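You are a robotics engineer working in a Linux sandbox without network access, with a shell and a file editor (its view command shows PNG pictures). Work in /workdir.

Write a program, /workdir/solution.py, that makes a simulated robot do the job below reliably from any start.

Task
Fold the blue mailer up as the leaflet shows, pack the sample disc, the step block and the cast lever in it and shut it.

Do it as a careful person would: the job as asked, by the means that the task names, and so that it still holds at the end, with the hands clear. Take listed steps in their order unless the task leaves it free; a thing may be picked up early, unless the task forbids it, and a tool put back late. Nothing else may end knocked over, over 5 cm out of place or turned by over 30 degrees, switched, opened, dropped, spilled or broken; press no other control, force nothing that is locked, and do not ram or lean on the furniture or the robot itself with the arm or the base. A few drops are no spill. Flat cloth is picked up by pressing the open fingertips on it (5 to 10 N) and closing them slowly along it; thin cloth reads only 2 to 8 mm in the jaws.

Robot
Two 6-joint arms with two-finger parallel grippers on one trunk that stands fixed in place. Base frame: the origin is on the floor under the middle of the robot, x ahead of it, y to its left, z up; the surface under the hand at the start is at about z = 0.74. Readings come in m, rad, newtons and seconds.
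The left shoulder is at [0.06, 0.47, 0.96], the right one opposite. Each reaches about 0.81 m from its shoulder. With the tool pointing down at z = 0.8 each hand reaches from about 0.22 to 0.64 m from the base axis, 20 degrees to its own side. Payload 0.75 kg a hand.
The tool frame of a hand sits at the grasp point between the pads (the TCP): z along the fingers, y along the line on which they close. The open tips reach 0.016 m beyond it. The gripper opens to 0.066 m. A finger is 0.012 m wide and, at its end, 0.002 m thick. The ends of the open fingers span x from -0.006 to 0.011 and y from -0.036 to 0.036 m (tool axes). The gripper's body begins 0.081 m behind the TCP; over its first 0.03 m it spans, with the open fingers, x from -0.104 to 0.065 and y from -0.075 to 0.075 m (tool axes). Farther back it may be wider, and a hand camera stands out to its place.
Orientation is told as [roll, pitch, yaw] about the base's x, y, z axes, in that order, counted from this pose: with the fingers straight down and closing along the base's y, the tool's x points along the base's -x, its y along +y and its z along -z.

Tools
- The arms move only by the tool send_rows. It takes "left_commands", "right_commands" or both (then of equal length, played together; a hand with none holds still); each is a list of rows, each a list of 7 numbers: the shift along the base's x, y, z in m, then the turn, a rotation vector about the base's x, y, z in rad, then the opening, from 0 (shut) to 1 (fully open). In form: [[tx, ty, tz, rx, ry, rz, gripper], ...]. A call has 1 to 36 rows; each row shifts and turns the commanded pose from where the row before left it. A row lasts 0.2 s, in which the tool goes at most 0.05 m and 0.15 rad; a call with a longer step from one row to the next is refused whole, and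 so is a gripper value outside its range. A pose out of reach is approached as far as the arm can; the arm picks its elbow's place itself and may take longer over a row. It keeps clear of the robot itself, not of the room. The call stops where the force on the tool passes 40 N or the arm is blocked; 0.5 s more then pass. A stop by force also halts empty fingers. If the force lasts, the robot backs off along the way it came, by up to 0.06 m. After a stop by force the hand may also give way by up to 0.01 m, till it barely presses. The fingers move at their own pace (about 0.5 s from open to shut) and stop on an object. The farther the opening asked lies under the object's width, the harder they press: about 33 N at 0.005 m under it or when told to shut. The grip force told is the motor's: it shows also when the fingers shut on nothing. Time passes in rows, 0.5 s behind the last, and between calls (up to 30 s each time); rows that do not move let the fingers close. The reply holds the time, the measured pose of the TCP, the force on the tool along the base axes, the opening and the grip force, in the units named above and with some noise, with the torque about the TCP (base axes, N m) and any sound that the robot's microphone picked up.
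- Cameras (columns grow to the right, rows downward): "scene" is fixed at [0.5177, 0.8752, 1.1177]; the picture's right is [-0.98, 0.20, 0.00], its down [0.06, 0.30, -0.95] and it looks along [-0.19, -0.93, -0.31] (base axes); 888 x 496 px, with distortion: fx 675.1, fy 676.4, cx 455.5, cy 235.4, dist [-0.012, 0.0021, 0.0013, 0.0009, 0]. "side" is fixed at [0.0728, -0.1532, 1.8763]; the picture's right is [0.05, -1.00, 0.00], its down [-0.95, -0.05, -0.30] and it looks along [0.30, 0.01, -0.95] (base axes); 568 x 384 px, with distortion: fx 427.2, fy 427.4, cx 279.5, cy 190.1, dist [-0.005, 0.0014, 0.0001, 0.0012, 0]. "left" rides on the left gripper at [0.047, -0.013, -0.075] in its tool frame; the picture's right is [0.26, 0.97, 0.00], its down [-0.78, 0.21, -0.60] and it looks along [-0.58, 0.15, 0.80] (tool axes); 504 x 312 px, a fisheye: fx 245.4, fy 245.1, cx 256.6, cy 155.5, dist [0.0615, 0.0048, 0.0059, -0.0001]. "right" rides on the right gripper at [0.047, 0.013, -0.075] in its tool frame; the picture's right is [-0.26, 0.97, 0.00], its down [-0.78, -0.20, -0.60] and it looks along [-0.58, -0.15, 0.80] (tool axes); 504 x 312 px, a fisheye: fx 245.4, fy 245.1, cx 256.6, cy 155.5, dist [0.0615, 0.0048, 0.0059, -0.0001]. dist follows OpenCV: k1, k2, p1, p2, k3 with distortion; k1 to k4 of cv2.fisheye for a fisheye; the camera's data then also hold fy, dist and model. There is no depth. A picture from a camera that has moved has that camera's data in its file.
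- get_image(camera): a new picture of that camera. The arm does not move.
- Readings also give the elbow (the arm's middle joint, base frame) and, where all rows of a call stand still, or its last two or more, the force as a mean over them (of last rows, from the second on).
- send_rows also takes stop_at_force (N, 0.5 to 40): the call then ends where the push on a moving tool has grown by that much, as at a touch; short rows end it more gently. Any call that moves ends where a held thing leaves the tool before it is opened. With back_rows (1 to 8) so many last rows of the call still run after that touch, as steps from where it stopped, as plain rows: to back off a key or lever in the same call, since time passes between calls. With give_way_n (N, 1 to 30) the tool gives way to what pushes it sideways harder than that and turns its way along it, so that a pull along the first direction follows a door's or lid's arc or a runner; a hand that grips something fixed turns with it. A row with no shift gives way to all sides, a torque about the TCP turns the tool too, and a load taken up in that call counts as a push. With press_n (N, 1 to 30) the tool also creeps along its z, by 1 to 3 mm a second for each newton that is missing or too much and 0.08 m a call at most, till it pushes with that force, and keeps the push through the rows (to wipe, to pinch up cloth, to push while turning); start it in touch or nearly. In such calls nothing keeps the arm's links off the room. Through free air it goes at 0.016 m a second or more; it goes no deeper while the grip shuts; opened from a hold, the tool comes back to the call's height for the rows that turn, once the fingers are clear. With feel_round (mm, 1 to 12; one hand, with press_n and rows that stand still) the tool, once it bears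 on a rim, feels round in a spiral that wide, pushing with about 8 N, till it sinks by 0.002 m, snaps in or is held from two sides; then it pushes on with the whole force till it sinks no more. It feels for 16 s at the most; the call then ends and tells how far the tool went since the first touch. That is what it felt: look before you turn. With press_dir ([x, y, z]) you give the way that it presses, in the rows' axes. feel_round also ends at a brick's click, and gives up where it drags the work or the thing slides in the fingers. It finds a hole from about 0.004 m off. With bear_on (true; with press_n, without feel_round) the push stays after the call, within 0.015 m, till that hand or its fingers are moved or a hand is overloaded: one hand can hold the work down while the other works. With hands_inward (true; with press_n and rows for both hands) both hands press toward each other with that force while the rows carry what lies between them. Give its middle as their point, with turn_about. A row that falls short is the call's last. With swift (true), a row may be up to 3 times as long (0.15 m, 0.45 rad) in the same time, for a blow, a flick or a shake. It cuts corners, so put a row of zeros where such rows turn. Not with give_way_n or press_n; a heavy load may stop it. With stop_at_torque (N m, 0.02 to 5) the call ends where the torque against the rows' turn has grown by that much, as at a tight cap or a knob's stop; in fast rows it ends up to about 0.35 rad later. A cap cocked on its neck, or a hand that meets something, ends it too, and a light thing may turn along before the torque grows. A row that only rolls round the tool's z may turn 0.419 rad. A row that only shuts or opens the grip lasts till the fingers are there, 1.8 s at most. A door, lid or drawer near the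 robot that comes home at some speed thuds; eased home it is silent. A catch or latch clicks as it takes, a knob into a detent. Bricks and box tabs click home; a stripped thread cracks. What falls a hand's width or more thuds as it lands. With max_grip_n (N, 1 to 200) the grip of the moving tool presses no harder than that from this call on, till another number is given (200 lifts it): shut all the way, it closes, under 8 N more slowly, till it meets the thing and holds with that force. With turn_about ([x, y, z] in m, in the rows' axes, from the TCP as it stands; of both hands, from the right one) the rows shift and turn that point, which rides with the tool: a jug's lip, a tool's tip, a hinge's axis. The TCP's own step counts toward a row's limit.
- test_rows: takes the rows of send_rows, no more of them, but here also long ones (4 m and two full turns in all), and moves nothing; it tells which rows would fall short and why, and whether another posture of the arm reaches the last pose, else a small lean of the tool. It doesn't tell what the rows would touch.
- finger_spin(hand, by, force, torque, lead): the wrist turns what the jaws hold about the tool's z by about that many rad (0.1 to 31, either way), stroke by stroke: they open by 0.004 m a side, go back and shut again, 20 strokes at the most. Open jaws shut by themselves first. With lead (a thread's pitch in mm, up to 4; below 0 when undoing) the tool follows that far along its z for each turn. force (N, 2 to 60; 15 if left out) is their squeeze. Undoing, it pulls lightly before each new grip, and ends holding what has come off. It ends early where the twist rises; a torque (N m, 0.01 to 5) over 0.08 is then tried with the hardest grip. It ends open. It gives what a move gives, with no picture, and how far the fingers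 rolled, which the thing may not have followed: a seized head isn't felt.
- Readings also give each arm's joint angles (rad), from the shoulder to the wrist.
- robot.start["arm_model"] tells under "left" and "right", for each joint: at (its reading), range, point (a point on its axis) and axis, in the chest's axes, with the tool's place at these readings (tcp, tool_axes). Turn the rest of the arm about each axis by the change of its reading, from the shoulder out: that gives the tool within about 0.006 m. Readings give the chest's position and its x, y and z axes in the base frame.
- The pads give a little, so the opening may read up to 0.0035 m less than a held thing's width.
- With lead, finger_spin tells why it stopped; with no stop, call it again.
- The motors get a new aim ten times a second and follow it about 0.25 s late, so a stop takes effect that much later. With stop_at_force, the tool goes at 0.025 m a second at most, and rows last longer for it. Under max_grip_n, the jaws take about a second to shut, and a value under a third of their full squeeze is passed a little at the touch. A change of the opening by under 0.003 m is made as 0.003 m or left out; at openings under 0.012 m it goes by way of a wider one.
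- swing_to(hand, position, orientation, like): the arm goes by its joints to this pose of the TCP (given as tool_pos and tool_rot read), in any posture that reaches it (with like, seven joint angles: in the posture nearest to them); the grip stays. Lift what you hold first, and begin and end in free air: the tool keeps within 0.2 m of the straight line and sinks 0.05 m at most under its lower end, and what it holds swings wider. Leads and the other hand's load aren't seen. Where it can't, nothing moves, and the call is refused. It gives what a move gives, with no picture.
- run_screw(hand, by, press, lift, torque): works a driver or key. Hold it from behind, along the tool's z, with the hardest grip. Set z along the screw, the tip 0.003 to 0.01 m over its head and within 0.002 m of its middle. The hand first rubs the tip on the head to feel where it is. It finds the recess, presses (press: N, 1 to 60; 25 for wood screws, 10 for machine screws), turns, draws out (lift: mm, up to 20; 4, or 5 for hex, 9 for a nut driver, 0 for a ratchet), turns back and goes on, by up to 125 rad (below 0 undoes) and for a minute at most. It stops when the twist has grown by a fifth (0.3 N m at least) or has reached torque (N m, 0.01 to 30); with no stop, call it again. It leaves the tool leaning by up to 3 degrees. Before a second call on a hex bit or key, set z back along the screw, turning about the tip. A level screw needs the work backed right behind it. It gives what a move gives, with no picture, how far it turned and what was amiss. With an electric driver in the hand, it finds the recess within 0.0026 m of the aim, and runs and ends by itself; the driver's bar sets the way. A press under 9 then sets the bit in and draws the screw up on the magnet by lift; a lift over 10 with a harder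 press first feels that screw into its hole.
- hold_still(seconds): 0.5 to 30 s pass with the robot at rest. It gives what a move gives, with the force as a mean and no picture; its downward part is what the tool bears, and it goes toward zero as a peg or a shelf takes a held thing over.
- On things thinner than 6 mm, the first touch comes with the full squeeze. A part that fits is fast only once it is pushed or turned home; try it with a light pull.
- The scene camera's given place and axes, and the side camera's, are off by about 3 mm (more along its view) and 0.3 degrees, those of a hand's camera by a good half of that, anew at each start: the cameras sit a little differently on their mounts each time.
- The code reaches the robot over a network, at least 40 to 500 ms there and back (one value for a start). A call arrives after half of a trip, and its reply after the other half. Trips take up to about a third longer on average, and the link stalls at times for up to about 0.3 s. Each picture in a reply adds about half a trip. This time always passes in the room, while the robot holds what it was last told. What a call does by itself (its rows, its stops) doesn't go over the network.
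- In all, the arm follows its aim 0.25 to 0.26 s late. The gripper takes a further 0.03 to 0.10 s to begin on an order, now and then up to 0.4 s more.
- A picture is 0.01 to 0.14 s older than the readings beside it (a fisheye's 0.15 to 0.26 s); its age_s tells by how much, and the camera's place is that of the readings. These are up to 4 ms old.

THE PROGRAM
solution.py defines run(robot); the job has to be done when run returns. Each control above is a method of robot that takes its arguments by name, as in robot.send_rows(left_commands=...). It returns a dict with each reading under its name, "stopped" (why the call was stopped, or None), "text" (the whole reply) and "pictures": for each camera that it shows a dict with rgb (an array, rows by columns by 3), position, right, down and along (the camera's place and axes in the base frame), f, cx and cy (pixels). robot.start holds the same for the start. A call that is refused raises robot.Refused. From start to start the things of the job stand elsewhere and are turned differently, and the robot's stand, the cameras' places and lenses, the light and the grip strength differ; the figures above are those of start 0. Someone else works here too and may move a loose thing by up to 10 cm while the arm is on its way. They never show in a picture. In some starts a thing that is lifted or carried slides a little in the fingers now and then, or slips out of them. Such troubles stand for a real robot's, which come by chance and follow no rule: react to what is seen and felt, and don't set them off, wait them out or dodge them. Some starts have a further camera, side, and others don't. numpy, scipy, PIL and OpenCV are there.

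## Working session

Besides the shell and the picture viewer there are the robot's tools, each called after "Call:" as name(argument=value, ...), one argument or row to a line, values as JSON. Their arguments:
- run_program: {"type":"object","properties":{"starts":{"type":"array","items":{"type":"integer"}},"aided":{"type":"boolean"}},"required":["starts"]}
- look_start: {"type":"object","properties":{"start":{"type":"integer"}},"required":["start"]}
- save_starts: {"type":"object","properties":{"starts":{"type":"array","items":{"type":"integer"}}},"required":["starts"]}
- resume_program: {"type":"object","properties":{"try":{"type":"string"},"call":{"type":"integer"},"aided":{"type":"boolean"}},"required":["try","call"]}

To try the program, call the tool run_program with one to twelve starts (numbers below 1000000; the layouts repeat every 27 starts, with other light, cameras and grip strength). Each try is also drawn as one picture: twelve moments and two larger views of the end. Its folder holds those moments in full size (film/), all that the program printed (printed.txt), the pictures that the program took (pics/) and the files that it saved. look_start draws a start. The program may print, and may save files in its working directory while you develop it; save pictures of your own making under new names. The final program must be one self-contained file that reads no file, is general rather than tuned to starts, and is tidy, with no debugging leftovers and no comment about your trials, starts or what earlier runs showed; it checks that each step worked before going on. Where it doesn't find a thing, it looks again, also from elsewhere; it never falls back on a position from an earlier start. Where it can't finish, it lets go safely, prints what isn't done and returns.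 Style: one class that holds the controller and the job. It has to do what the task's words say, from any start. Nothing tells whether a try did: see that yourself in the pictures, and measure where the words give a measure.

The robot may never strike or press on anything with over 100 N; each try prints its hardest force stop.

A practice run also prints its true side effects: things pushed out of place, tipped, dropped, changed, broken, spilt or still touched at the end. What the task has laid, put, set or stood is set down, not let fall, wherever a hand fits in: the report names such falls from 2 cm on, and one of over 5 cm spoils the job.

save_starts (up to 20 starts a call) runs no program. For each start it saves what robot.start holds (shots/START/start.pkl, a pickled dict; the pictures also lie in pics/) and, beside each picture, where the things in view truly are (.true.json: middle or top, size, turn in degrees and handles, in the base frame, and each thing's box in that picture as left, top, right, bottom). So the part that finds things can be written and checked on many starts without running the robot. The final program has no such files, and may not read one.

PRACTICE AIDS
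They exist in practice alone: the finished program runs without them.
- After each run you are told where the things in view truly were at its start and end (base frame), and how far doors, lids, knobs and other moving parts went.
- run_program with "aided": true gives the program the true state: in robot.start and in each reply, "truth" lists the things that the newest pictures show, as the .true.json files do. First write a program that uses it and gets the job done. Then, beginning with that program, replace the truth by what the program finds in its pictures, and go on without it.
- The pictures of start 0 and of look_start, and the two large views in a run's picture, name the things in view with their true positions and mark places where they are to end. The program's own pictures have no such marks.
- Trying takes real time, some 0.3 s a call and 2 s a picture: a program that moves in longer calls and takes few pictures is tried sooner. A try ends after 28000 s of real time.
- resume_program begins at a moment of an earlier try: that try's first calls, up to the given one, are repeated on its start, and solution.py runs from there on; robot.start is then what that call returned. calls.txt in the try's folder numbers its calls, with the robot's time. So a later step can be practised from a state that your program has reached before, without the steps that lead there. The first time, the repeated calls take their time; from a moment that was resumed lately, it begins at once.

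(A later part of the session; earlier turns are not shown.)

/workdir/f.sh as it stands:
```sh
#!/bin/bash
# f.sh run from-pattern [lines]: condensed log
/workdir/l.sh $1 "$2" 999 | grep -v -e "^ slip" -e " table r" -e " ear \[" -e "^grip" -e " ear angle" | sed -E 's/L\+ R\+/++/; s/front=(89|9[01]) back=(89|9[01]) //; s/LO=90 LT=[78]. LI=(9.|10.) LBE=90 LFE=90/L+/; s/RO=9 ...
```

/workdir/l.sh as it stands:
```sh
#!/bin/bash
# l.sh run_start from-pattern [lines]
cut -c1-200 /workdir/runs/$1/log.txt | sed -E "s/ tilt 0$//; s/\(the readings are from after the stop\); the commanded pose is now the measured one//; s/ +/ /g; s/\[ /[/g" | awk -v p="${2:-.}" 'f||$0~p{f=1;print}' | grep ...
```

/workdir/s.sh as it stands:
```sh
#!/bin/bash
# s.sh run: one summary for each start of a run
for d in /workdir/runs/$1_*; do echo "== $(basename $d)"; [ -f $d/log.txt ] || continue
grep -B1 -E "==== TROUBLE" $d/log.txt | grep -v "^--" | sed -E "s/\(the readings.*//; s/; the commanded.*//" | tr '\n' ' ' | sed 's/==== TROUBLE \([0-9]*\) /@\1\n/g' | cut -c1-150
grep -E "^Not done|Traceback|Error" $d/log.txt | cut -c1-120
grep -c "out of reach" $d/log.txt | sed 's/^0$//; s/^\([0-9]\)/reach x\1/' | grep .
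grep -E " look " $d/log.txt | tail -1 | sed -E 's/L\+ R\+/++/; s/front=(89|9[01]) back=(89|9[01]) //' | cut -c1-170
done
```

Call:
run_program(
  starts=[20,17,1,3,4,6],
  aided=true,
)

```text
start 20: the program ran to its end; ended at 1305 s after 745 calls; force stops 2, the hardest at 40 N; side effects: none; picture: runs/082_start20/film.png
truly, at the start (base frame, m): blue mailer middle [0.325, 0.051, 0.741], turned -93.0 degrees; sample disc middle [0.596, 0.25, 0.748], turned -76.0 degrees; blue mailer inside top [0.329, 0.051, 0.743], turned -93.0 degrees; step block middle [0.46, 0.274, 0.748], turned 102.0 degrees; cast lever middle [0.391, -0.224, 0.748], turned -147.0 degrees; blue mailer left inner wall middle [0.335, 0.259, 0.741], turned to 0.0 degrees (shut 90.0, open 0.0); blue mailer left wall top middle [0.333, 0.221, 0.741], turned to 0.0 degrees (shut 90.0, open 0.0); blue mailer left back ear middle [0.425, 0.168, 0.741], turned to 0.0 degrees (shut 90.0, open 0.0); blue mailer left outer wall middle [0.331, 0.184, 0.741], turned to 0.0 degrees (shut 90.0, open 0.0); blue mailer left lid wing middle [0.521, 0.154, 0.741], turned to 0.0 degrees (shut 90.0, open 0.0); blue mailer right outer wall middle [0.318, -0.082, 0.741], turned to 0.0 degrees (shut 90.0, open 0.0); blue mailer right front ear middle [0.224, -0.067, 0.741], turned to -0.0 degrees (shut 90.0, open 0.0); blue mailer right wall top middle [0.316, -0.12, 0.741], turned to 0.0 degrees (shut 90.0, open 0.0); blue mailer right inner wall middle [0.314, -0.157, 0.741], turned to 0.0 degrees (shut 90.0, open 0.0); blue mailer left front ear middle [0.236, 0.178, 0.741], turned to -0.0 degrees (shut 90.0, open 0.0); blue mailer right back ear middle [0.413, -0.076, 0.741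], turned to 0.0 degrees (shut 90.0, open 0.0)
truly, at the end (base frame, m): blue mailer middle [0.329, -0.054, 0.741], turned -79.0 degrees; step block middle [0.326, -0.01, 0.751], turned -168.0 degrees; cast lever middle [0.345, -0.103, 0.751], turned 13.0 degrees; blue mailer right wall top middle [0.347, -0.148, 0.811], turned to 80.5 degrees (shut 90.0, open 0.0); blue mailer right outer wall middle [0.347, -0.151, 0.776], turned to 89.7 degrees (shut 90.0, open 0.0); blue mailer right inner wall middle [0.346, -0.144, 0.778], turned to 98.9 degrees (shut 90.0, open 0.0); blue mailer right lid wing middle [0.345, -0.136, 0.784], turned to 97.8 degrees (shut 90.0, open 0.0); blue mailer lid middle [0.33, -0.054, 0.81], turned to 89.5 degrees (shut 90.0, open 0.0); blue mailer left wall top middle [0.312, 0.04, 0.811], turned to 80.9 degrees (shut 90.0, open 0.0); blue mailer tuck flap middle [0.271, -0.065, 0.778], turned to 90.2 degrees (shut 90.0, open 0.0); blue mailer front wall middle [0.269, -0.065, 0.776], turned to 89.2 degrees (shut 90.0, open 0.0); blue mailer left outer wall middle [0.311, 0.043, 0.776], turned to 89.7 degrees (shut 90.0, open 0.0); blue mailer left inner wall middle [0.313, 0.036, 0.778], turned to 98.4 degrees (shut 90.0, open 0.0); blue mailer back wall middle [0.389, -0.043, 0.776], turned to 91.1 degrees (shut 90.0, open 0.0); blue mailer left lid wing middle [0.314, 0.028, 0.784], turned to 99.2 degrees (shut 90.0, open 0.0); leaflet middle [0.698, -0.302, 0.873], turned -87.0 degrees
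truly, parts that move: blue mailer left inner wall turns from 90 (shut) to 0 (open) degrees: 0 at the start, 0 to 104.6 on the way, 98.4 at the end; blue mailer left wall top turns from 90 (shut) to 0 (open) degrees: 0 at the start, 0 to 90.5 on the way, 80.9 at the end; blue mailer left back ear turns from 90 (shut) to 0 (open) degrees: 0 at the start, -76 to 150.1 on the way, 89.6 at the end; blue mailer left outer wall turns from 90 (shut) to 0 (open) degrees: 0 at the start, 0 to 90.3 on the way, 89.7 at the end; blue mailer left lid wing turns from 90 (shut) to 0 (open) degrees: 0 at the start, 0 to 170.8 on the way, 99.2 at the end; blue mailer right outer wall turns from 90 (shut) to 0 (open) degrees: 0 at the start, 0 to 90.3 on the way, 89.7 at the end; blue mailer right front ear turns from 90 (shut) to 0 (open) degrees: -0 at the start, -73.1 to 153.2 on the way, 89.6 at the end; blue mailer right wall top turns from 90 (shut) to 0 (open) degrees: 0 at the start, -0.2 to 98.7 on the way, 80.5 at the end

start 17: the program ran to its end; ended at 1366 s after 718 calls; force stops 0; side effects: none; picture: runs/082_start17/film.png
truly, at the start (base frame, m): blue mailer middle [0.371, 0.184, 0.741], turned 172.0 degrees; sample disc middle [0.534, 0.424, 0.748], turned -26.0 degrees; blue mailer inside top [0.37, 0.18, 0.743], turned 172.0 degrees; step block middle [0.362, 0.446, 0.748], turned 69.0 degrees; cast lever middle [0.456, -0.304, 0.748], turned 80.0 degrees; blue mailer right lid wing middle [0.232, 0.011, 0.741], turned to 0.0 degrees (shut 90.0, open 0.0); blue mailer lid middle [0.344, -0.005, 0.741], turned to -0.0 degrees (shut 90.0, open 0.0); blue mailer right back ear middle [0.236, 0.107, 0.741], turned to 0.0 degrees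 (shut 90.0, open 0.0); blue mailer back wall middle [0.357, 0.088, 0.741], turned to -0.0 degrees (shut 90.0, open 0.0); blue mailer tuck flap middle [0.331, -0.095, 0.741], turned to -0.0 degrees (shut 90.0, open 0.0); blue mailer left lid wing middle [0.455, -0.021, 0.741], turned to 0.0 degrees (shut 90.0, open 0.0); blue mailer right outer wall middle [0.239, 0.202, 0.741], turned to -0.0 degrees (shut 90.0, open 0.0); blue mailer left back ear middle [0.479, 0.073, 0.741], turned to 0.0 degrees (shut 90.0, open 0.0); blue mailer right wall top middle [0.201, 0.208, 0.741], turned to -0.0 degrees (shut 90.0, open 0.0); blue mailer right inner wall middle [0.165, 0.213, 0.741], turned to -0.0 degrees (shut 90.0, open 0.0); blue mailer left outer wall middle [0.502, 0.165, 0.741], turned to 0.0 degrees (shut 90.0, open 0.0)
truly, at the end (base frame, m): blue mailer middle [0.328, -0.055, 0.741], turned -80.0 degrees; sample disc middle [0.314, -0.055, 0.751], turned 20.0 degrees; step block middle [0.326, -0.008, 0.751], turned -170.0 degrees; cast lever middle [0.339, -0.104, 0.751], turned -170.0 degrees; blue mailer right wall top middle [0.345, -0.149, 0.811], turned to 81.9 degrees (shut 90.0, open 0.0); blue mailer right outer wall middle [0.345, -0.152, 0.776], turned to 89.7 degrees (shut 90.0, open 0.0); blue mailer right inner wall middle [0.344, -0.145, 0.777], turned to 97.5 degrees (shut 90.0, open 0.0); blue mailer right lid wing middle [0.343, -0.137, 0.783], turned to 98.3 degrees (shut 90.0, open 0.0); blue mailer lid middle [0.328, -0.055, 0.809], turned to 90.6 degrees (shut 90.0, open 0.0); blue mailer tuck flap middle [0.27, -0.065, 0.776], turned to 89.1 degrees (shut 90.0, open 0.0); blue mailer left wall top middle [0.311, 0.039, 0.811], turned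 to 79.1 degrees (shut 90.0, open 0.0); blue mailer front wall middle [0.267, -0.066, 0.776], turned to 89.2 degrees (shut 90.0, open 0.0); blue mailer left outer wall middle [0.311, 0.042, 0.776], turned to 89.7 degrees (shut 90.0, open 0.0); blue mailer left inner wall middle [0.312, 0.035, 0.778], turned to 100.2 degrees (shut 90.0, open 0.0); blue mailer back wall middle [0.388, -0.044, 0.776], turned to 91.1 degrees (shut 90.0, open 0.0); blue mailer left lid wing middle [0.314, 0.027, 0.783], turned to 97.5 degrees (shut 90.0, open 0.0)
truly, parts that move: blue mailer right lid wing turns from 90 (shut) to 0 (open) degrees: 0 at the start, 0 to 168.9 on the way, 98.3 at the end; blue mailer lid turns from 90 (shut) to 0 (open) degrees: -0 at the start, -42.7 to 90.6 on the way, 90.6 at the end; blue mailer right back ear turns from 90 (shut) to 0 (open) degrees: 0 at the start, -75.3 to 160.7 on the way, 89.6 at the end; blue mailer back wall turns from 90 (shut) to 0 (open) degrees: -0 at the start, -0 to 161.3 on the way, 91.1 at the end; blue mailer tuck flap turns from 90 (shut) to 0 (open) degrees: -0 at the start, -0.8 to 112.4 on the way, 89.1 at the end; blue mailer left lid wing turns from 90 (shut) to 0 (open) degrees: 0 at the start, 0 to 167.3 on the way, 97.5 at the end; blue mailer right outer wall turns from 90 (shut) to 0 (open) degrees: -0 at the start, -0 to 90.3 on the way, 89.7 at the end; blue mailer left back ear turns from 90 (shut) to 0 (open) degrees: 0 at the start, -75.3 to 155.6 on the way, 89.6 at the end

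start 1: the program ran to its end; ended at 1317 s after 807 calls; force stops 0; side effects: none; picture: runs/082_start1/film.png
truly, at the start (base frame, m): blue mailer middle [0.299, -0.071, 0.741], turned -57.0 degrees; sample disc middle [0.287, 0.283, 0.748], turned 29.0 degrees; blue mailer inside top [0.302, -0.069, 0.743], turned -57.0 degrees; step block middle [0.617, 0.078, 0.748], turned -27.0 degrees; cast lever middle [0.459, -0.33, 0.748], turned 65.0 degrees; blue mailer left back ear middle [0.31, 0.083, 0.741], turned to 0.0 degrees (shut 90.0, open 0.0); blue mailer left lid wing middle [0.396, 0.128, 0.741], turned to 0.0 degrees (shut 90.0, open 0.0); blue mailer left outer wall middle [0.226, 0.04, 0.741], turned to 0.0 degrees (shut 90.0, open 0.0); blue mailer back wall middle [0.379, -0.018, 0.741], turned to -0.0 degrees (shut 90.0, open 0.0); blue mailer left wall top middle [0.205, 0.071, 0.741], turned to 0.0 degrees (shut 90.0, open 0.0); blue mailer right outer wall middle [0.372, -0.182, 0.741], turned to 0.0 degrees (shut 90.0, open 0.0); blue mailer lid middle [0.458, 0.034, 0.741], turned to -0.0 degrees (shut 90.0, open 0.0); blue mailer right wall top middle [0.393, -0.214, 0.741], turned to 0.0 degrees (shut 90.0, open 0.0); blue mailer right inner wall middle [0.413, -0.245, 0.741], turned to 0.0 degrees (shut 90.0, open 0.0); blue mailer left inner wall middle [0.184, 0.103, 0.741], turned to 0.0 degrees (shut 90.0, open 0.0); blue mailer right front ear middle [0.287, -0.226, 0.741], turned to -0.0 degrees (shut 90.0, open 0.0)
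truly, at the end (base frame, m): blue mailer middle [0.326, -0.058, 0.741], turned -77.0 degrees; step block middle [0.324, -0.014, 0.751], turned -166.0 degrees; cast lever middle [0.344, -0.105, 0.751], turned 13.0 degrees; blue mailer right wall top middle [0.348, -0.151, 0.811], turned to 80.2 degrees (shut 90.0, open 0.0); blue mailer right lid wing middle [0.341, -0.14, 0.823], turned to 98.5 degrees (shut 90.0, open 0.0); blue mailer right outer wall middle [0.349, -0.154, 0.776], turned to 89.7 degrees (shut 90.0, open 0.0); blue mailer tuck flap middle [0.259, -0.074, 0.868], turned to 51.3 degrees (shut 90.0, open 0.0); blue mailer lid middle [0.336, -0.056, 0.844], turned to 55.1 degrees (shut 90.0, open 0.0); blue mailer front wall middle [0.267, -0.072, 0.776], turned to 91.0 degrees (shut 90.0, open 0.0); blue mailer left wall top middle [0.304, 0.034, 0.811], turned to 80.2 degrees (shut 90.0, open 0.0); blue mailer back wall middle [0.385, -0.044, 0.776], turned to 91.1 degrees (shut 90.0, open 0.0); blue mailer left lid wing middle [0.302, 0.023, 0.823], turned to 95.3 degrees (shut 90.0, open 0.0); blue mailer left outer wall middle [0.303, 0.038, 0.776], turned to 89.7 degrees (shut 90.0, open 0.0); blue mailer left inner wall middle [0.305, 0.031, 0.778], turned to 99.1 degrees (shut 90.0, open 0.0); leaflet middle [0.668, -0.473, 0.873], turned -84.0 degrees
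truly, parts that move: blue mailer left back ear turns from 90 (shut) to 0 (open) degrees: 0 at the start, -76.1 to 152.5 on the way, 89.6 at the end; blue mailer left lid wing turns from 90 (shut) to 0 (open) degrees: 0 at the start, 0 to 171.5 on the way, 95.3 at the end; blue mailer left outer wall turns from 90 (shut) to 0 (open) degrees: 0 at the start, 0 to 90.3 on the way, 89.7 at the end; blue mailer back wall turns from 90 (shut) to 0 (open) degrees: -0 at the start, -0 to 161.6 on the way, 91.1 at the end; blue mailer left wall top turns from 90 (shut) to 0 (open) degrees: 0 at the start, 0 to 91 on the way, 80.2 at the end; blue mailer right outer wall turns from 90 (shut) to 0 (open) degrees: 0 at the start, 0 to 90.3 on the way, 89.7 at the end; blue mailer lid turns from 90 (shut) to 0 (open) degrees: -0 at the start, -43.2 to 87.1 on the way, 55.1 at the end; blue mailer right wall top turns from 90 (shut) to 0 (open) degrees: 0 at the start, 0 to 98.7 on the way, 80.2 at the end

start 3: the program ran to its end; ended at 1192 s after 735 calls; force stops 0; side effects: none; picture: runs/082_start3/film.png
truly, at the start (base frame, m): blue mailer middle [0.292, 0.071, 0.741], turned -92.0 degrees; sample disc middle [0.448, 0.26, 0.748], turned -125.0 degrees; blue mailer inside top [0.296, 0.071, 0.743], turned -92.0 degrees; step block middle [0.317, 0.346, 0.748], turned 174.0 degrees; cast lever middle [0.554, -0.241, 0.748], turned 75.0 degrees; blue mailer left inner wall middle [0.299, 0.279, 0.741], turned to 0.0 degrees (shut 90.0, open 0.0); blue mailer right back ear middle [0.383, -0.055, 0.741], turned to 0.0 degrees (shut 90.0, open 0.0); blue mailer left wall top middle [0.298, 0.242, 0.741], turned to 0.0 degrees (shut 90.0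, open 0.0); blue mailer right outer wall middle [0.288, -0.062, 0.741], turned to 0.0 degrees (shut 90.0, open 0.0); blue mailer right wall top middle [0.286, -0.1, 0.741], turned to 0.0 degrees (shut 90.0, open 0.0); blue mailer left back ear middle [0.391, 0.19, 0.741], turned to 0.0 degrees (shut 90.0, open 0.0); blue mailer left outer wall middle [0.297, 0.204, 0.741], turned to 0.0 degrees (shut 90.0, open 0.0); blue mailer right inner wall middle [0.285, -0.137, 0.741], turned to 0.0 degrees (shut 90.0, open 0.0); blue mailer back wall middle [0.388, 0.067, 0.741], turned to -0.0 degrees (shut 90.0, open 0.0); blue mailer right lid wing middle [0.479, -0.049, 0.741], turned to 0.0 degrees (shut 90.0, open 0.0); blue mailer right front ear middle [0.193, -0.048, 0.741], turned to -0.0 degrees (shut 90.0, open 0.0)
truly, at the end (base frame, m): blue mailer middle [0.326, -0.051, 0.741], turned -78.0 degrees; sample disc middle [0.315, -0.054, 0.751], turned -9.0 degrees; blue mailer inside top [0.33, -0.05, 0.743], turned -78.0 degrees; step block middle [0.321, -0.003, 0.751], turned 12.0 degrees; cast lever middle [0.339, -0.099, 0.751], turned 12.0 degrees; blue mailer right wall top middle [0.346, -0.144, 0.811], turned to 80.2 degrees (shut 90.0, open 0.0); blue mailer right outer wall middle [0.347, -0.148, 0.776], turned to 89.7 degrees (shut 90.0, open 0.0); blue mailer right inner wall middle [0.345, -0.141, 0.778], turned to 99.1 degrees (shut 90.0, open 0.0); blue mailer right lid wing middle [0.344, -0.133, 0.783], turned to 96.5 degrees (shut 90.0, open 0.0); blue mailer lid middle [0.326, -0.051, 0.808], turned to 91.1 degrees (shut 90.0, open 0.0); blue mailer left wall top middle [0.306, 0.042, 0.811], turned to 80.0 degrees (shut 90.0, open 0.0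); blue mailer front wall middle [0.265, -0.064, 0.776], turned to 89.3 degrees (shut 90.0, open 0.0); blue mailer tuck flap middle [0.268, -0.064, 0.775], turned to 88.5 degrees (shut 90.0, open 0.0); blue mailer left back ear middle [0.339, 0.049, 0.774], turned to 89.6 degrees (shut 90.0, open 0.0); blue mailer left outer wall middle [0.306, 0.045, 0.776], turned to 89.7 degrees (shut 90.0, open 0.0); blue mailer left inner wall middle [0.307, 0.038, 0.778], turned to 99.3 degrees (shut 90.0, open 0.0)
truly, parts that move: blue mailer left inner wall turns from 90 (shut) to 0 (open) degrees: 0 at the start, -0.1 to 110.4 on the way, 99.3 at the end; blue mailer right back ear turns from 90 (shut) to 0 (open) degrees: 0 at the start, -76.1 to 159.2 on the way, 89.6 at the end; blue mailer left wall top turns from 90 (shut) to 0 (open) degrees: 0 at the start, -0.1 to 98 on the way, 80 at the end; blue mailer right outer wall turns from 90 (shut) to 0 (open) degrees: 0 at the start, 0 to 90.3 on the way, 89.7 at the end; blue mailer right wall top turns from 90 (shut) to 0 (open) degrees: 0 at the start, -0.2 to 98.7 on the way, 80.2 at the end; blue mailer left back ear turns from 90 (shut) to 0 (open) degrees: 0 at the start, -76.1 to 157.7 on the way, 89.6 at the end; blue mailer left outer wall turns from 90 (shut) to 0 (open) degrees: 0 at the start, 0 to 90.3 on the way, 89.7 at the end; blue mailer right inner wall turns from 90 (shut) to 0 (open) degrees: 0 at the start, -0.2 to 109.5 on the way, 99.1 at the end

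start 4: the program ran to its end; ended at 736 s after 456 calls; force stops 2, the hardest at 42 N; side effects: labbox right inner is still touched; labbox left side is still touched; labbox left inner is still touched; picture: runs/082_start4/film.png
truly, at the start (base frame, m): blue mailer middle [0.274, 0.095, 0.741], turned -112.0 degrees; sample disc middle [0.45, 0.246, 0.748], turned -95.0 degrees; blue mailer inside top [0.278, 0.093, 0.743], turned -112.0 degrees; step block middle [0.588, 0.322, 0.748], turned -4.0 degrees; cast lever middle [0.459, -0.178, 0.748], turned 12.0 degrees; blue mailer right back ear middle [0.317, -0.054, 0.741], turned to 0.0 degrees (shut 90.0, open 0.0); blue mailer right lid wing middle [0.41, -0.08, 0.741], turned to 0.0 degrees (shut 90.0, open 0.0); blue mailer back wall middle [0.364, 0.059, 0.741], turned to -0.0 degrees (shut 90.0, open 0.0); blue mailer right outer wall middle [0.226, -0.029, 0.741], turned to 0.0 degrees (shut 90.0, open 0.0); blue mailer right wall top middle [0.212, -0.064, 0.741], turned to 0.0 degrees (shut 90.0, open 0.0); blue mailer lid middle [0.452, 0.025, 0.741], turned to -0.0 degrees (shut 90.0, open 0.0); blue mailer right inner wall middle [0.198, -0.099, 0.741], turned to 0.0 degrees (shut 90.0, open 0.0); blue mailer left inner wall middle [0.351, 0.288, 0.741], turned to 0.0 degrees (shut 90.0, open 0.0); blue mailer left wall top middle [0.337, 0.254, 0.741], turned to 0.0 degrees (shut 90.0, open 0.0); blue mailer tuck flap middle [0.536, -0.009, 0.741], turned to -0.0 degrees (shut 90.0, open 0.0); blue mailer left outer wall middle [0.323, 0.218, 0.741], turned to 0.0 degrees (shut 90.0, open 0.0)
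truly, at the end (base frame, m): blue mailer middle [0.3, 0.208, 0.897], turned -123.0 degrees; sample disc middle [0.322, 0.441, 0.748], turned 25.0 degrees; blue mailer inside top [0.298, 0.207, 0.901], turned -123.0 degrees; step block middle [0.422, 0.442, 0.748], turned 0.0 degrees; cast lever middle [0.427, -0.437, 0.748], turned 180.0 degrees; blue mailer left inner wall middle [0.328, 0.345, 0.973], turned to 100.2 degrees (shut 90.0, open 0.0); blue mailer left wall top middle [0.361, 0.343, 0.976], turned to 5.3 degrees (shut 90.0, open 0.0); blue mailer left outer wall middle [0.355, 0.311, 0.957], turned to 18.7 degrees (shut 90.0, open 0.0); blue mailer left front ear middle [0.32, 0.308, 0.915], turned to 93.6 degrees (shut 90.0, open 0.0); blue mailer left lid wing middle [0.239, 0.318, 1.033], turned to -1.3 degrees (shut 90.0, open 0.0); blue mailer front wall middle [0.275, 0.252, 0.85], turned to 91.8 degrees (shut 90.0, open 0.0); blue mailer back wall middle [0.265, 0.195, 0.956], turned to 92.2 degrees (shut 90.0, open 0.0); blue mailer lid middle [0.183, 0.234, 0.982], turned to -14.2 degrees (shut 90.0, open 0.0); blue mailer tuck flap middle [0.105, 0.266, 1.014], turned to -0.9 degrees (shut 90.0, open 0.0); blue mailer right front ear middle [0.215, 0.161, 0.793], turned to -3.8 degrees (shut 90.0, open 0.0); blue mailer right back ear middle [0.207, 0.1, 0.918], turned to -38.1 degrees (shut 90.0, open 0.0)
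truly, parts that move: blue mailer right back ear turns from 90 (shut) to 0 (open) degrees: 0 at the start, -72.7 to 0.3 on the way, -38.1 at the end; blue mailer right lid wing turns from 90 (shut) to 0 (open) degrees: 0 at the start, -0.5 to 7.3 on the way, -0.5 at the end; blue mailer back wall turns from 90 (shut) to 0 (open) degrees: -0 at the start, -0 to 160.5 on the way, 92.2 at the end; blue mailer right outer wall turns from 90 (shut) to 0 (open) degrees: 0 at the start, -0.1 to 1.9 on the way, 0.2 at the end; blue mailer right wall top turns from 90 (shut) to 0 (open) degrees: 0 at the start, -0.1 to 0.6 on the way, 0.6 at the end; blue mailer lid turns from 90 (shut) to 0 (open) degrees: -0 at the start, -37.1 to 8.8 on the way, -14.2 at the end; blue mailer right inner wall turns from 90 (shut) to 0 (open) degrees: 0 at the start, -0.1 to 0.5 on the way, 0.4 at the end; blue mailer left inner wall turns from 90 (shut) to 0 (open) degrees: 0 at the start, -0.1 to 120.3 on the way, 100.2 at the end

start 6: the program ran to its end; ended at 1413 s after 730 calls; force stops 1, the hardest at 40 N; side effects: none; picture: runs/082_start6/film.png
truly, at the start (base frame, m): blue mailer middle [0.276, 0.041, 0.741], turned -61.0 degrees; sample disc middle [0.478, 0.322, 0.748], turned 89.0 degrees; blue mailer inside top [0.279, 0.043, 0.743], turned -61.0 degrees; step block middle [0.305, 0.344, 0.748], turned 70.0 degrees; cast lever middle [0.444, -0.276, 0.748], turned 102.0 degrees; blue mailer right outer wall middle [0.341, -0.075, 0.741], turned to 0.0 degrees (shut 90.0, open 0.0); blue mailer right wall top middle [0.359, -0.108, 0.741], turned to 0.0 degrees (shut 90.0, open 0.0); blue mailer right back ear middle [0.418, -0.02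, 0.741], turned to 0.0 degrees (shut 90.0, open 0.0); blue mailer right inner wall middle [0.377, -0.141, 0.741], turned to 0.0 degrees (shut 90.0, open 0.0); blue mailer right front ear middle [0.253, -0.112, 0.741], turned to -0.0 degrees (shut 90.0, open 0.0); blue mailer back wall middle [0.359, 0.088, 0.741], turned to -0.0 degrees (shut 90.0, open 0.0); blue mailer front wall middle [0.192, -0.006, 0.741], turned to 0.0 degrees (shut 90.0, open 0.0); blue mailer left lid wing middle [0.387, 0.233, 0.741], turned to 0.0 degrees (shut 90.0, open 0.0); blue mailer right lid wing middle [0.497, 0.036, 0.741], turned to 0.0 degrees (shut 90.0, open 0.0); blue mailer left back ear middle [0.298, 0.194, 0.741], turned to 0.0 degrees (shut 90.0, open 0.0); blue mailer lid middle [0.442, 0.134, 0.741], turned to -0.0 degrees (shut 90.0, open 0.0)
truly, at the end (base frame, m): blue mailer middle [0.324, -0.053, 0.741], turned -80.0 degrees; sample disc middle [0.309, -0.059, 0.751], turned 101.0 degrees; blue mailer inside top [0.328, -0.053, 0.743], turned -80.0 degrees; step block middle [0.321, -0.01, 0.751], turned -169.0 degrees; blue mailer right wall top middle [0.341, -0.147, 0.811], turned to 81.9 degrees (shut 90.0, open 0.0); blue mailer right outer wall middle [0.341, -0.15, 0.776], turned to 89.7 degrees (shut 90.0, open 0.0); blue mailer right inner wall middle [0.34, -0.143, 0.777], turned to 97.5 degrees (shut 90.0, open 0.0); blue mailer right lid wing middle [0.339, -0.135, 0.783], turned to 98.2 degrees (shut 90.0, open 0.0); blue mailer lid middle [0.325, -0.053, 0.809], turned to 90.8 degrees (shut 90.0, open 0.0); blue mailer left wall top middle [0.308, 0.04, 0.811], turned to 81.1 degrees (shut 90.0, open 0.0); blue mailer front wall middle [0.263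, -0.064, 0.776], turned to 89.2 degrees (shut 90.0, open 0.0); blue mailer tuck flap middle [0.266, -0.063, 0.776], turned to 88.9 degrees (shut 90.0, open 0.0); blue mailer left outer wall middle [0.308, 0.044, 0.776], turned to 89.7 degrees (shut 90.0, open 0.0); blue mailer left inner wall middle [0.309, 0.037, 0.778], turned to 98.2 degrees (shut 90.0, open 0.0); blue mailer left lid wing middle [0.311, 0.029, 0.783], turned to 98.0 degrees (shut 90.0, open 0.0); blue mailer back wall middle [0.384, -0.043, 0.776], turned to 91.1 degrees (shut 90.0, open 0.0)
truly, parts that move: blue mailer right outer wall turns from 90 (shut) to 0 (open) degrees: 0 at the start, -0.1 to 90.3 on the way, 89.7 at the end; blue mailer right wall top turns from 90 (shut) to 0 (open) degrees: 0 at the start, -0.2 to 98.6 on the way, 81.9 at the end; blue mailer right back ear turns from 90 (shut) to 0 (open) degrees: 0 at the start, -77 to 150.4 on the way, 89.6 at the end; blue mailer right inner wall turns from 90 (shut) to 0 (open) degrees: 0 at the start, -0.1 to 107.1 on the way, 97.5 at the end; blue mailer right front ear turns from 90 (shut) to 0 (open) degrees: -0 at the start, -75 to 160.5 on the way, 89.6 at the end; blue mailer back wall turns from 90 (shut) to 0 (open) degrees: -0 at the start, -0 to 161.9 on the way, 91.1 at the end; blue mailer front wall turns from 90 (shut) to 0 (open) degrees: 0 at the start, 0 to 160.2 on the way, 89.2 at the end; blue mailer left lid wing turns from 90 (shut) to 0 (open) degrees: 0 at the start, 0 to 167.7 on the way, 98 at the end
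```

```bash
cd /workdir; ./s.sh 082; ./f.sh 082_start1 "MARK tuck" 60 170
```

```text
== 082_start1
shutting the lid: the lid is not shut @678
shutting the lid: the lid is not shut @720
shutting the lid: the lid is not shut @761
shutting the lid: the lid is not shut @801
Not done: shutting the lid
799 look (324,-62,13.0) lid=56 tuck=52 L+ LW=96 R+ RW=100 [531 0.85 x1] d(-2.2,-4.0,0.0) 
== 082_start17
packing the parts: stopped in row 36 (right hand): the held thing left the tool @555
716 look (332,-52,10.2) lid=88 tuck=90 L+ LW=100 R+ RW=100 [766 0.90 x1] d(3.8,2.7,0.2) 
== 082_start20
clearing the table: stopped in row 5 (right hand): the held thing left the tool @93
raising the front wall: stopped in row 6 (left hand): the force on the tool passed its limit at 40 N  @176
raising the front wall: stopped in row 12 (left hand): the force on the tool passed its limit at 40 N  @223
reach x2
743 look (329,-53,10.1) lid=89 tuck=92 L+ LW=97 R+ RW=102 [823 0.92 x1] d(-0.1,0.7,-0.9) 
== 082_start3
733 look (326,-52,11.7) lid=89 tuck=90 L+ LW=97 R+ RW=102 [747 0.89 x1] d(0.2,-0.7,-0.3) RW=96
== 082_start4
folding the left side: the left side's tabs did not click in @373
folding the left side: stopped in row 20 (left hand): the force on the tool passed its limit at 42 N  @402
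folding the left side: stopped in row 20 (left hand): the force on the tool passed its limit at 41 N  @432
folding the left side: the mailer was not found @450
Not done: folding the left side, folding the right side, packing the parts, folding the right wing, folding the left win
448 look (346,15,-15.7) lid=-16 LO=178 LT=4 LBE=96 LFE=96 RBE=-38 RFE=-31 [55 0.08 x3] d(67.4,-271.8,10.3) LO=12 LI=102 LBE=90 RFE=-3
== 082_start6
raising the back wall: stopped in row 9 (right hand): the force on the tool passed its limit at 40 N  @254
728 look (327,-51,9.5) front=92 back=90 lid=89 tuck=92 L+ LW=98 R+ RW=102 [796 0.87 x1] d(3.0,1.7,-0.5) 
==== MARK tuck 641 t 1111.6
646 (-16, 63) r at [92.1 24.2 211.2] err [-5.6 4.2 -0.8] F [-6.3 -3. -1.4] w 64.0
647 TRUE (331,-55,13.0) lid=-12 tuck=66 L+ LW=96 RT=80 RI=99 RW=99
648 (-8, 92) r at [56.3 24.6 192.4] err [-9.1 4.6 5.8] F [1.7 0.4 -2.3] w 59.1
649 TRUE (331,-55,13.0) lid=-3 tuck=82 L+ LW=96 RT=80 RW=99
650 (10, 112) r at [20.2 23.4 164.9] err [-7.4 3.4 7. ] F [-0.7 -0.6 -2.8] w 48.5
651 TRUE (331,-55,13.0) lid=14 tuck=101 L+ LW=96 RT=80 RW=99
652 (22, 116) r at [4.2 21.9 153.6] err [-6.9 1.9 5.8] F [-3.4 -3.8 -1.6] w 46.0
653 TRUE (331,-55,13.0) lid=23 tuck=106 L+ LW=96 RT=80 RW=99
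654 (35, 120) r at [-11.1 20.7 140.6] err [-7.4 0.7 6.9] F [-2.4 -3.4 -1.3] w 44.3
655 TRUE (330,-55,13.0) lid=34 tuck=110 L+ LW=96 RT=80 RW=99
656 (48, 120) r at [-23.9 20.5 123.7] err [-7.7 0.5 6.3] F [-0.1 -3.5 -2. ] w 44.3
657 TRUE (330,-55,13.0) lid=46 tuck=110 L+ LW=96 RT=80 RW=99
658 (58, 120) r at [-29. 20. 110.8] err [-5.8 0. 7.7] F [1.8 -0.7 -3.9] w 44.3
659 TRUE (331,-55,13.0) lid=54 tuck=112 L+ LW=96 RT=80 RW=99
660 (67, 116) r at [-33.6 18. 98.2] err [-4.9 -2. 8.8] F [0.9 -2.4 -3.1] w 45.4
661 TRUE (332,-55,13.0) lid=62 tuck=110 L+ LW=96 RT=80 RW=99
662 68 r at [-45.5 15.1 108.3] err [-3.2 -4.9 7.2] F [0.1 2.2 -1.9] w 65.9
663 TRUE (329,-56,13.0) lid=62 tuck=64 L+ LW=95 RT=80 RW=99
664 80 r at [-51.2 16.3 94.9] err [-4.2 -3.7 9.3] F [-0.5 1.5 -3.3] w 65.9
665 TRUE (328,-56,13.0) lid=72 tuck=64 L+ LW=95 RT=80 RW=99
666 91 r at [-54.3 16.2 80.4] err [-5.7 -3.8 9.5] F [0.6 0.5 -2.9] w 65.9
667 TRUE (328,-56,13.0) lid=83 tuck=64 L+ LW=95 RT=80 RW=99
669 91 r at [-55.3 15.7 75.9] err [-6.7 -4.3 4.9] F [-0.2 -0.7 -6.2] w 65.9
670 pressed TRUE (328,-56,13.0) lid=86 tuck=55 L+ LW=95 RT=80 RW=99
==== MARK pressed 670 t 1147.8
676 look (326,-60,12.7) lid=55 tuck=55 L+ LW=96 R+ RW=98 [539 0.84 x1] d(-2.4,-4.2,-0.3) 
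shutting the lid: the lid is not shut
==== TROUBLE 678
686 look (326,-60,12.9) lid=55 tuck=55 L+ LW=96 R+ RW=99 [541 0.84 x1] d(-2.4,-4.4,-0.1) 
697 look (326,-59,12.9) lid=55 tuck=54 L+ LW=96 R+ RW=99 [286 0.85 x1] d(-1.9,-2.4,-0.1) 
==== MARK tuck 699 t 1178.1
704 68 r at [-45.9 19.4 99.8] err [-3.2 -0.6 -1. ] F [-1.9 -2.5 -1.6] w 65.9
705 TRUE (327,-57,13.0) lid=69 tuck=56 L+ LW=95 RO=90 RT=80 RW=99
706 80 r at [-49.5 19.3 88.6] err [-2.1 -0.7 3.2] F [-1.4 -0.2 -3.4] w 65.9
707 TRUE (327,-57,13.0) lid=77 tuck=56 L+ LW=95 RO=90 RT=80 RW=99
708 91 r at [-50.7 19.5 76.1] err [-1.9 -0.5 5.5] F [1.3 3.2 -7.4] w 65.5
709 TRUE (327,-57,13.0) lid=86 tuck=55 L+ LW=95 R+ RW=99
711 91 r at [-50.7 19.6 74.4] err [-1.9 -0.4 3.8] F [1.2 0.8 -12.1] w 65.7
712 pressed TRUE (328,-57,13.0) lid=87 tuck=45 L+ LW=95 R+ RW=99
==== MARK pressed 712 t 1199.9
718 look (325,-61,12.9) lid=56 tuck=52 L+ LW=96 R+ RW=99 [537 0.86 x1] d(-2.0,-3.8,-0.1) 
shutting the lid: the lid is not shut
==== TROUBLE 720
728 look (325,-61,13.0) lid=56 tuck=51 L+ LW=96 R+ RW=99 [531 0.85 x1] d(-1.8,-3.6,-0.0) 
738 look (326,-60,13.0) lid=56 tuck=51 L+ LW=96 R+ RW=99 [286 0.86 x1] d(-1.1,-2.6,0.0) 
==== MARK tuck 740 t 1228.2
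745 68 r at [-45.9 21.2 96.3] err [-3. 1.2 -4.3] F [-1.5 -1.4 -1.7] w 65.9
746 TRUE (327,-57,13.0) lid=71 tuck=56 L+ LW=95 RO=90 RT=80 RW=99
747 80 r at [-49.6 21.2 84.8] err [-2. 1.2 -0.4] F [-0.9 -0.8 -2.9] w 65.9
748 TRUE (327,-57,13.0) lid=80 tuck=56 L+ LW=95 RO=90 RT=80 RW=99
749 91 r at [-50.4 20.9 74.9] err [-1.4 0.9 4.5] F [2.1 2.7 -13.5] w 65.4
750 TRUE (327,-57,13.0) lid=87 tuck=49 L+ LW=95 R+ RW=99
752 91 r at [-50.6 21.1 74.1] err [-1.6 1.1 3.7] F [0.6 1.4 -16. ] w 65.7
753 pressed TRUE (327,-57,13.0) lid=87 tuck=42 L+ LW=95 R+ RW=98
==== MARK pressed 753 t 1250.2
759 look (325,-61,13.0) lid=56 tuck=52 L+ LW=96 R+ RW=100 [542 0.87 x1] d(-2.4,-4.3,-1.0) 
shutting the lid: the lid is not shut
==== TROUBLE 761
769 look (325,-61,13.1) lid=56 tuck=52 L+ LW=96 R+ RW=100 [537 0.87 x1] d(-2.4,-4.2,-0.9) 
```

```bash
cd /workdir; ./f.sh 082_start4 "MARK raising the back" 60 190
```

```text
==== MARK raising the back wall 264 t 413.0
270 wall held r at [-69.6 21.4 45.8] err [0.8 1.4 -1.3] F [-0.6 0.6 -6.2] w 1.9
279 look (342,14,-14.8) front=90 back=93 lid=-17 LBE=-41 LFE=-37 RBE=-42 RFE=-30 [809 0.85 x1] d(3.3,-1.8,0.2) LFE=-53
288 wall held r at [-62.1 -64.5 48.6] err [-0.4 -1.5 0.7] F [-0. 2.4 0.5] w 1.7
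293 look (346,15,-15.0) front=87 back=90 lid=-16 LBE=-42 LFE=-43 RBE=-42 RFE=-30 [485 0.89 x1] d(4.7,-1.7,-0.0) LFE=-50
297 left front ear l at [-118.8 115.9 39.7] err [0.3 0.5 0. ] F [-2.7 1.9 0.4] w 0.0
299 left front ear l at [-41.8 61.5 40.6] err [-4. -1.3 -2.6] F [0.6 -0.8 -0.8] w 0.0
299 r at [-62.3 -63.1 48.3] err [-0.3 0.4 0.4] F [0.8 2.5 -12.8] w 1.7
300 max TRUE (342,18,-15.0) LBE=-41 LFE=158 RBE=-41 RFE=-32
304 look (346,16,-15.1) front=87 back=90 lid=-16 LBE=-41 LFE=94 RBE=-42 RFE=-29 [503 0.95 x1] d(4.2,-2.1,-0.1) 
311 left back ear l at [123.1 120.6 5.7] err [-0.9 0.7 -3.7] F [-5.2 0.7 2.7] w 0.0
313 left back ear l at [43.8 62.1 27.3] err [3.6 2.5 2.4] F [2. -0.6 -1.2] w 0.0
313 r at [-63.1 -63.2 48.1] err [-0.8 1.1 0.2] F [0.8 2.4 -12.3] w 1.9
314 max TRUE (342,18,-15.0) front=92 back=71 lid=-15 LBE=154 LFE=94 RFE=-32 tilt 3
319 look (347,17,-15.0) front=87 back=81 lid=-16 LBE=96 LFE=96 RBE=-42 RFE=-29 [507 0.96 x1] d(4.5,-2.4,-0.0) LBE=91
==== MARK ears 321 t 530.3
328 lifted TRUE (342,19,-15.0) front=87 back=81 LFE=94 RO=2 RBE=-39 RFE=-32 tilt 5
332 l at [-7. 91.5 149.8] err [1. -0.4 -3.6] F [-0.2 -0.9 0.5] w 65.9
333 max TRUE (341,18,-15.0) front=90 back=82 LO=80 LT=6 LI=6 LBE=91 LFE=94 RFE=-32
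339 look (346,18,-14.9) front=87 back=83 lid=-15 LO=39 LBE=96 LFE=96 RBE=-42 RFE=-29 [434 0.95 x1] d(5.3,-1.1,0.1) LBE=91
==== MARK broken 341 t 568.5
345 l at [-15.7 87.3 6.7] err [-1.7 3.6 -3.7] F [2.4 -1.6 -2.6] w 33.8
346 low TRUE (341,19,-15.0) front=90 back=83 LO=89 LT=73 LI=90 LBE=89 LFE=91 RFE=-32
347 l at [-15. 95.6 5.4] err [-1. 0.6 -4.4] F [-1.1 1.9 0. ] w 8.7
348 shut TRUE (341,20,-15.0) front=90 back=83 LO=90 LT=67 LI=113 LBE=90 LFE=90 RFE=-33
90.3 67.2 112.8 tab 91.93 2.94
==== MARK rolled 348 t 585.8
351 16 l at [-18.9 97.7 21.9] err [-3.9 2.1 -4.1] F [-1. 1.7 0. ] w 9.1
352 l at [-21.3 98.7 16.5] err [-2.4 1. 0.6] F [2. 1.4 -24.8] w 9.3
90.3 67.9 112.0 tab 91.78 2.86 
357 11 l at [-22. 98.9 27.2] err [1.1 -0.4 1.2] F [-1.3 2.5 0.2] w 8.9
358 l at [-25.2 99.9 24. ] err [-3.2 1. 2.8] F [2.9 -0.7 -28.3] w 9.1
90.3 67.2 112.7 tab 91.81 2.94 
363 22 l at [-25.3 99.6 28.9] err [1.5 -0.6 2.9] F [-3.7 4.7 -0.2] w 8.9
364 l at [-27.4 100.1 26.6] err [-2.1 0.5 3.7] F [5.2 -0.9 -32.3] w 8.9
90.3 67.1 112.9 tab 91.94 2.95 
369 16 l at [-26.4 99.4 27.3] err [2.5 -0.8 1.3] F [-1.7 2.9 0.8] w 8.9
370 l at [-26.7 99.9 26.6] err [-0.3 0.5 5.3] F [-0.2 1.5 -28.3] w 8.9
90.3 67.5 112.5 tab 91.92 2.91 
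folding the left side: the left side's tabs did not click in
==== TROUBLE 373
381 look (344,28,-11.7) front=91 back=84 lid=-16 LO=177 LT=4 LBE=96 LFE=96 RBE=-39 RFE=-31 [637 0.86 x1] d(4.2,-1.0,0.3) LO=52 LT=38 LI=71 LBE=88 LFE=90
392 wall held r at [-61.1 -63.5 48. ] err [-0.1 -0.5 0.1] F [0.2 0.9 -4.3] w 1.7
396 look (346,15,-15.0) front=90 back=85 lid=-16 LO=178 LT=4 LBE=96 LFE=96 RBE=-39 RFE=-31 [336 0.83 x1] d(4.6,-0.2,0.0) LI=71 LFE=90
==== MARK ears 398 t 652.5
==== MARK broken 398 t 652.5
 # 402 ['stopped in row 20 (left hand): the force on the tool passed its limit at 42 N ']
folding the left side: stopped in row 20 (left hand): the force on the tool passed its limit at 42 N 
==== TROUBLE 402
410 look (339,-11,-15.4) lid=-16 LO=177 LT=4 LBE=96 LFE=96 RBE=-38 RFE=-32 [627 0.84 x1] d(4.2,-1.2,-0.4) LO=52 LT=27 LI=71
421 wall held r at [-59.2 -62.7 47.4] err [1.2 0.3 -0.5] F [-0.2 0.4 -1.1] w 1.7
426 look (346,15,-15.7) lid=-16 LO=178 LT=4 LBE=96 LFE=96 RBE=-38 RFE=-31 [323 0.81 x1] d(5.4,0.2,0.3) LBE=91
==== MARK ears 428 t 694.6
==== MARK broken 428 t 694.6
 # 432 ['stopped in row 20 (left hand): the force on the tool passed its limit at 41 N ']
folding the left side: stopped in row 20 (left hand): the force on the tool passed its limit at 41 N 
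==== TROUBLE 432
440 look (346,15,-15.7) lid=-16 LO=178 LT=4 LBE=96 LFE=96 RBE=-38 RFE=-31 [44 0.06 x3] d(53.4,-190.8,16.3) LO=16 LT=-2 LI=104 LBE=90 RFE=-3
444 look (346,15,-15.7) lid=-16 LO=178 LT=4 LBE=96 LFE=96 RBE=-38 RFE=-31 [81 0.11 x3] d(-12.6,-129.8,36.3) LO=25 LI=103 LBE=90 RFE=-3
448 look (346,15,-15.7) lid=-16 LO=178 LT=4 LBE=96 LFE=96 RBE=-38 RFE=-31 [55 0.08 x3] d(67.4,-271.8,10.3) LO=12 LI=102 LBE=90 RFE=-3
```

```bash
cd /workdir; for r in runs/08[12]_*; do echo "$r: $(grep -A2 'left back ear l at' $r/log.txt | grep -E 'max TRUE' | sed -E 's/.*\) //; s/ (lid|RFE|RBE|LFE|front)=-?[0-9]+//g' | tr '\n' '|') $(grep 'left back ear l at' $r/log.txt | sed -n 2p | sed -E 's/.* at //; s/ +/ /g') || $(grep -B4 'MARK ears' $r/log.txt | grep ' look ' | head -1 | sed -E 's/ (lid|RFE|RBE|LFE|front)=-?[0-9]+//g; s/.*look [^ ]* //')"; done; for r in runs/08[12]_*; do echo "$r: $(grep -A2 'right back ear r at' $r/log.txt | grep -E 'max TRUE' | grep -o -E '(back|RBE)=[0-9]+' | tr '\n' ' ') $(grep 'right back ear r at' $r/log.txt | sed -n 2p | sed -E 's/.* at //; s/ +/ /g') $(grep 'shut TRUE' $r/log.txt | head -1 | grep -o -E '(back|LT)=[0-9]+'| tr '\n' ' ')"; done
```

```text
runs/081_start1: front=91 back=82 LBE=155 tilt 0| [44.1 60.5 29.1] err [3.8 0.9 4.2] F [ 1. -1.4 -1.4] w 0.0 || back=83 LO=-2 LT=5 LI=-2 LBE=95 [560 0.93 x1] d(-1.1,-3.0,0.0) 
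runs/081_start17: front=90 back=81 LBE=154 tilt 0| [44.6 61.5 33.1] err [4.3 1.9 8.2] F [ 1.8 -2.1 -1.6] w 0.0 || back=83 LBE=96 [536 0.95 x1] d(3.1,2.6,0.8) LBE=92
runs/081_start2: front=91 back=79 LBE=156 tilt 1| [45.1 61.4 33. ] err [4.9 1.9 8.1] F [ 2.1 -0.9 -1.7] w 0.0 || back=83 LBE=95 [536 0.93 x1] d(-4.2,0.8,0.1)
runs/081_start20: front=91 back=80 LBE=157 tilt 1| [45.8 62.8 30.5] err [5.5 3.3 5.6] F [ 2. -1.9 -1.7] w 0.0 || back=82 LBE=95 [584 0.95 x1] d(-0.3,1.5,0.6)
runs/082_start1: front=91 back=78 LBE=152 tilt 1| [44.8 60.8 33.5] err [4.5 1.2 8.6] F [ 1.4 -1.5 0.2] w 0.0 || back=83 LBE=95 [562 0.92 x1] d(0.2,-3.6,0.3) 
runs/082_start17: front=90 back=81 LBE=156 tilt 0| [44.8 61.2 34.2] err [4.5 1.6 9.3] F [ 2.6 -1.2 -0.8] w 0.0 || back=83 LBE=96 [539 0.95 x1] d(3.2,2.7,0.6)
runs/082_start20: front=90 back=82 LBE=150 tilt 0| [45.3 65.8 25.8] err [5.1 6.2 0.9] F [ 1.5 -1.6 -1.9] w 0.0 || back=82 LBE=95 [582 0.97 x1] d(0.1,1.7,0.2) LBE=89
runs/082_start3: front=90 back=80 LBE=158 tilt 1| [46.9 62.8 32.4] err [6.6 3.2 7.5] F [ 3.4 -0.8 -1.5] w 0.0 || back=83 LBE=95 [480 0.78 x1] d(1.2,1.2,0.1)
runs/082_start4: front=92 back=71 LBE=154 tilt 3| [43.8 62.1 27.3] err [3.6 2.5 2.4] F [ 2. -0.6 -1.2] w 0.0 || back=81 LBE=96 [507 0.96 x1] d(4.5,-2.4,-0.0) LBE=91
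runs/082_start6: front=90 back=82 LBE=161 tilt 0| [43. 59.1 28.8] err [ 2.7 -0.5 3.9] F [ 2.7 -0.6 -1.4] w 0.0 || back=83 LBE=96 [617 0.98 x1] d(3.5,1.2,0.9) 
runs/081_start1:   back=85 LT=71 
runs/081_start17: back=88 RBE=162  [ 46.2 -61.4 33.6] err [ 5.9 -1.8 8.7] F [ 1.8 0.3 -2.2] w 0.0 back=86 LT=70 
runs/081_start2: back=88 RBE=157  [ 44.1 -62.4 28. ] err [ 3.8 -2.8 3.1] F [ 2.4 2. -1.7] w 0.0 back=84 LT=69 
runs/081_start20: back=88 RBE=158  [ 44.6 -62.4 31.6] err [ 4.3 -2.8 6.7] F [ 1.2 0.6 -0.5] w 0.0 back=86 LT=69 
runs/082_start1: back=88 RBE=160  [ 45.8 -61.7 28.3] err [ 5.5 -2.1 3.4] F [ 1.6 1.5 -0.6] w 0.0 back=84 LT=75 
runs/082_start17: back=88 RBE=161  [ 44. -60.9 29.8] err [ 3.7 -1.3 4.9] F [ 1.9 0.5 -0.5] w 0.0 back=85 LT=69 
runs/082_start20: back=88 RBE=157  [ 42.7 -60. 31.5] err [ 2.4 -0.4 6.6] F [ 2.2 1.6 -1.5] w 0.0 back=84 LT=76 
runs/082_start3: back=88 RBE=159  [ 42.8 -59.6 32.1] err [ 2.6 -0. 7.2] F [ 1.9 1.2 -0.5] w 0.0 back=86 LT=70 
runs/082_start4:   back=83 LT=67 
runs/082_start6: back=88 RBE=150  [ 43.6 -62.2 26.3] err [ 3.4 -2.7 1.4] F [2.4 0.8 0.2] w 0.0 back=85 LT=76 
```

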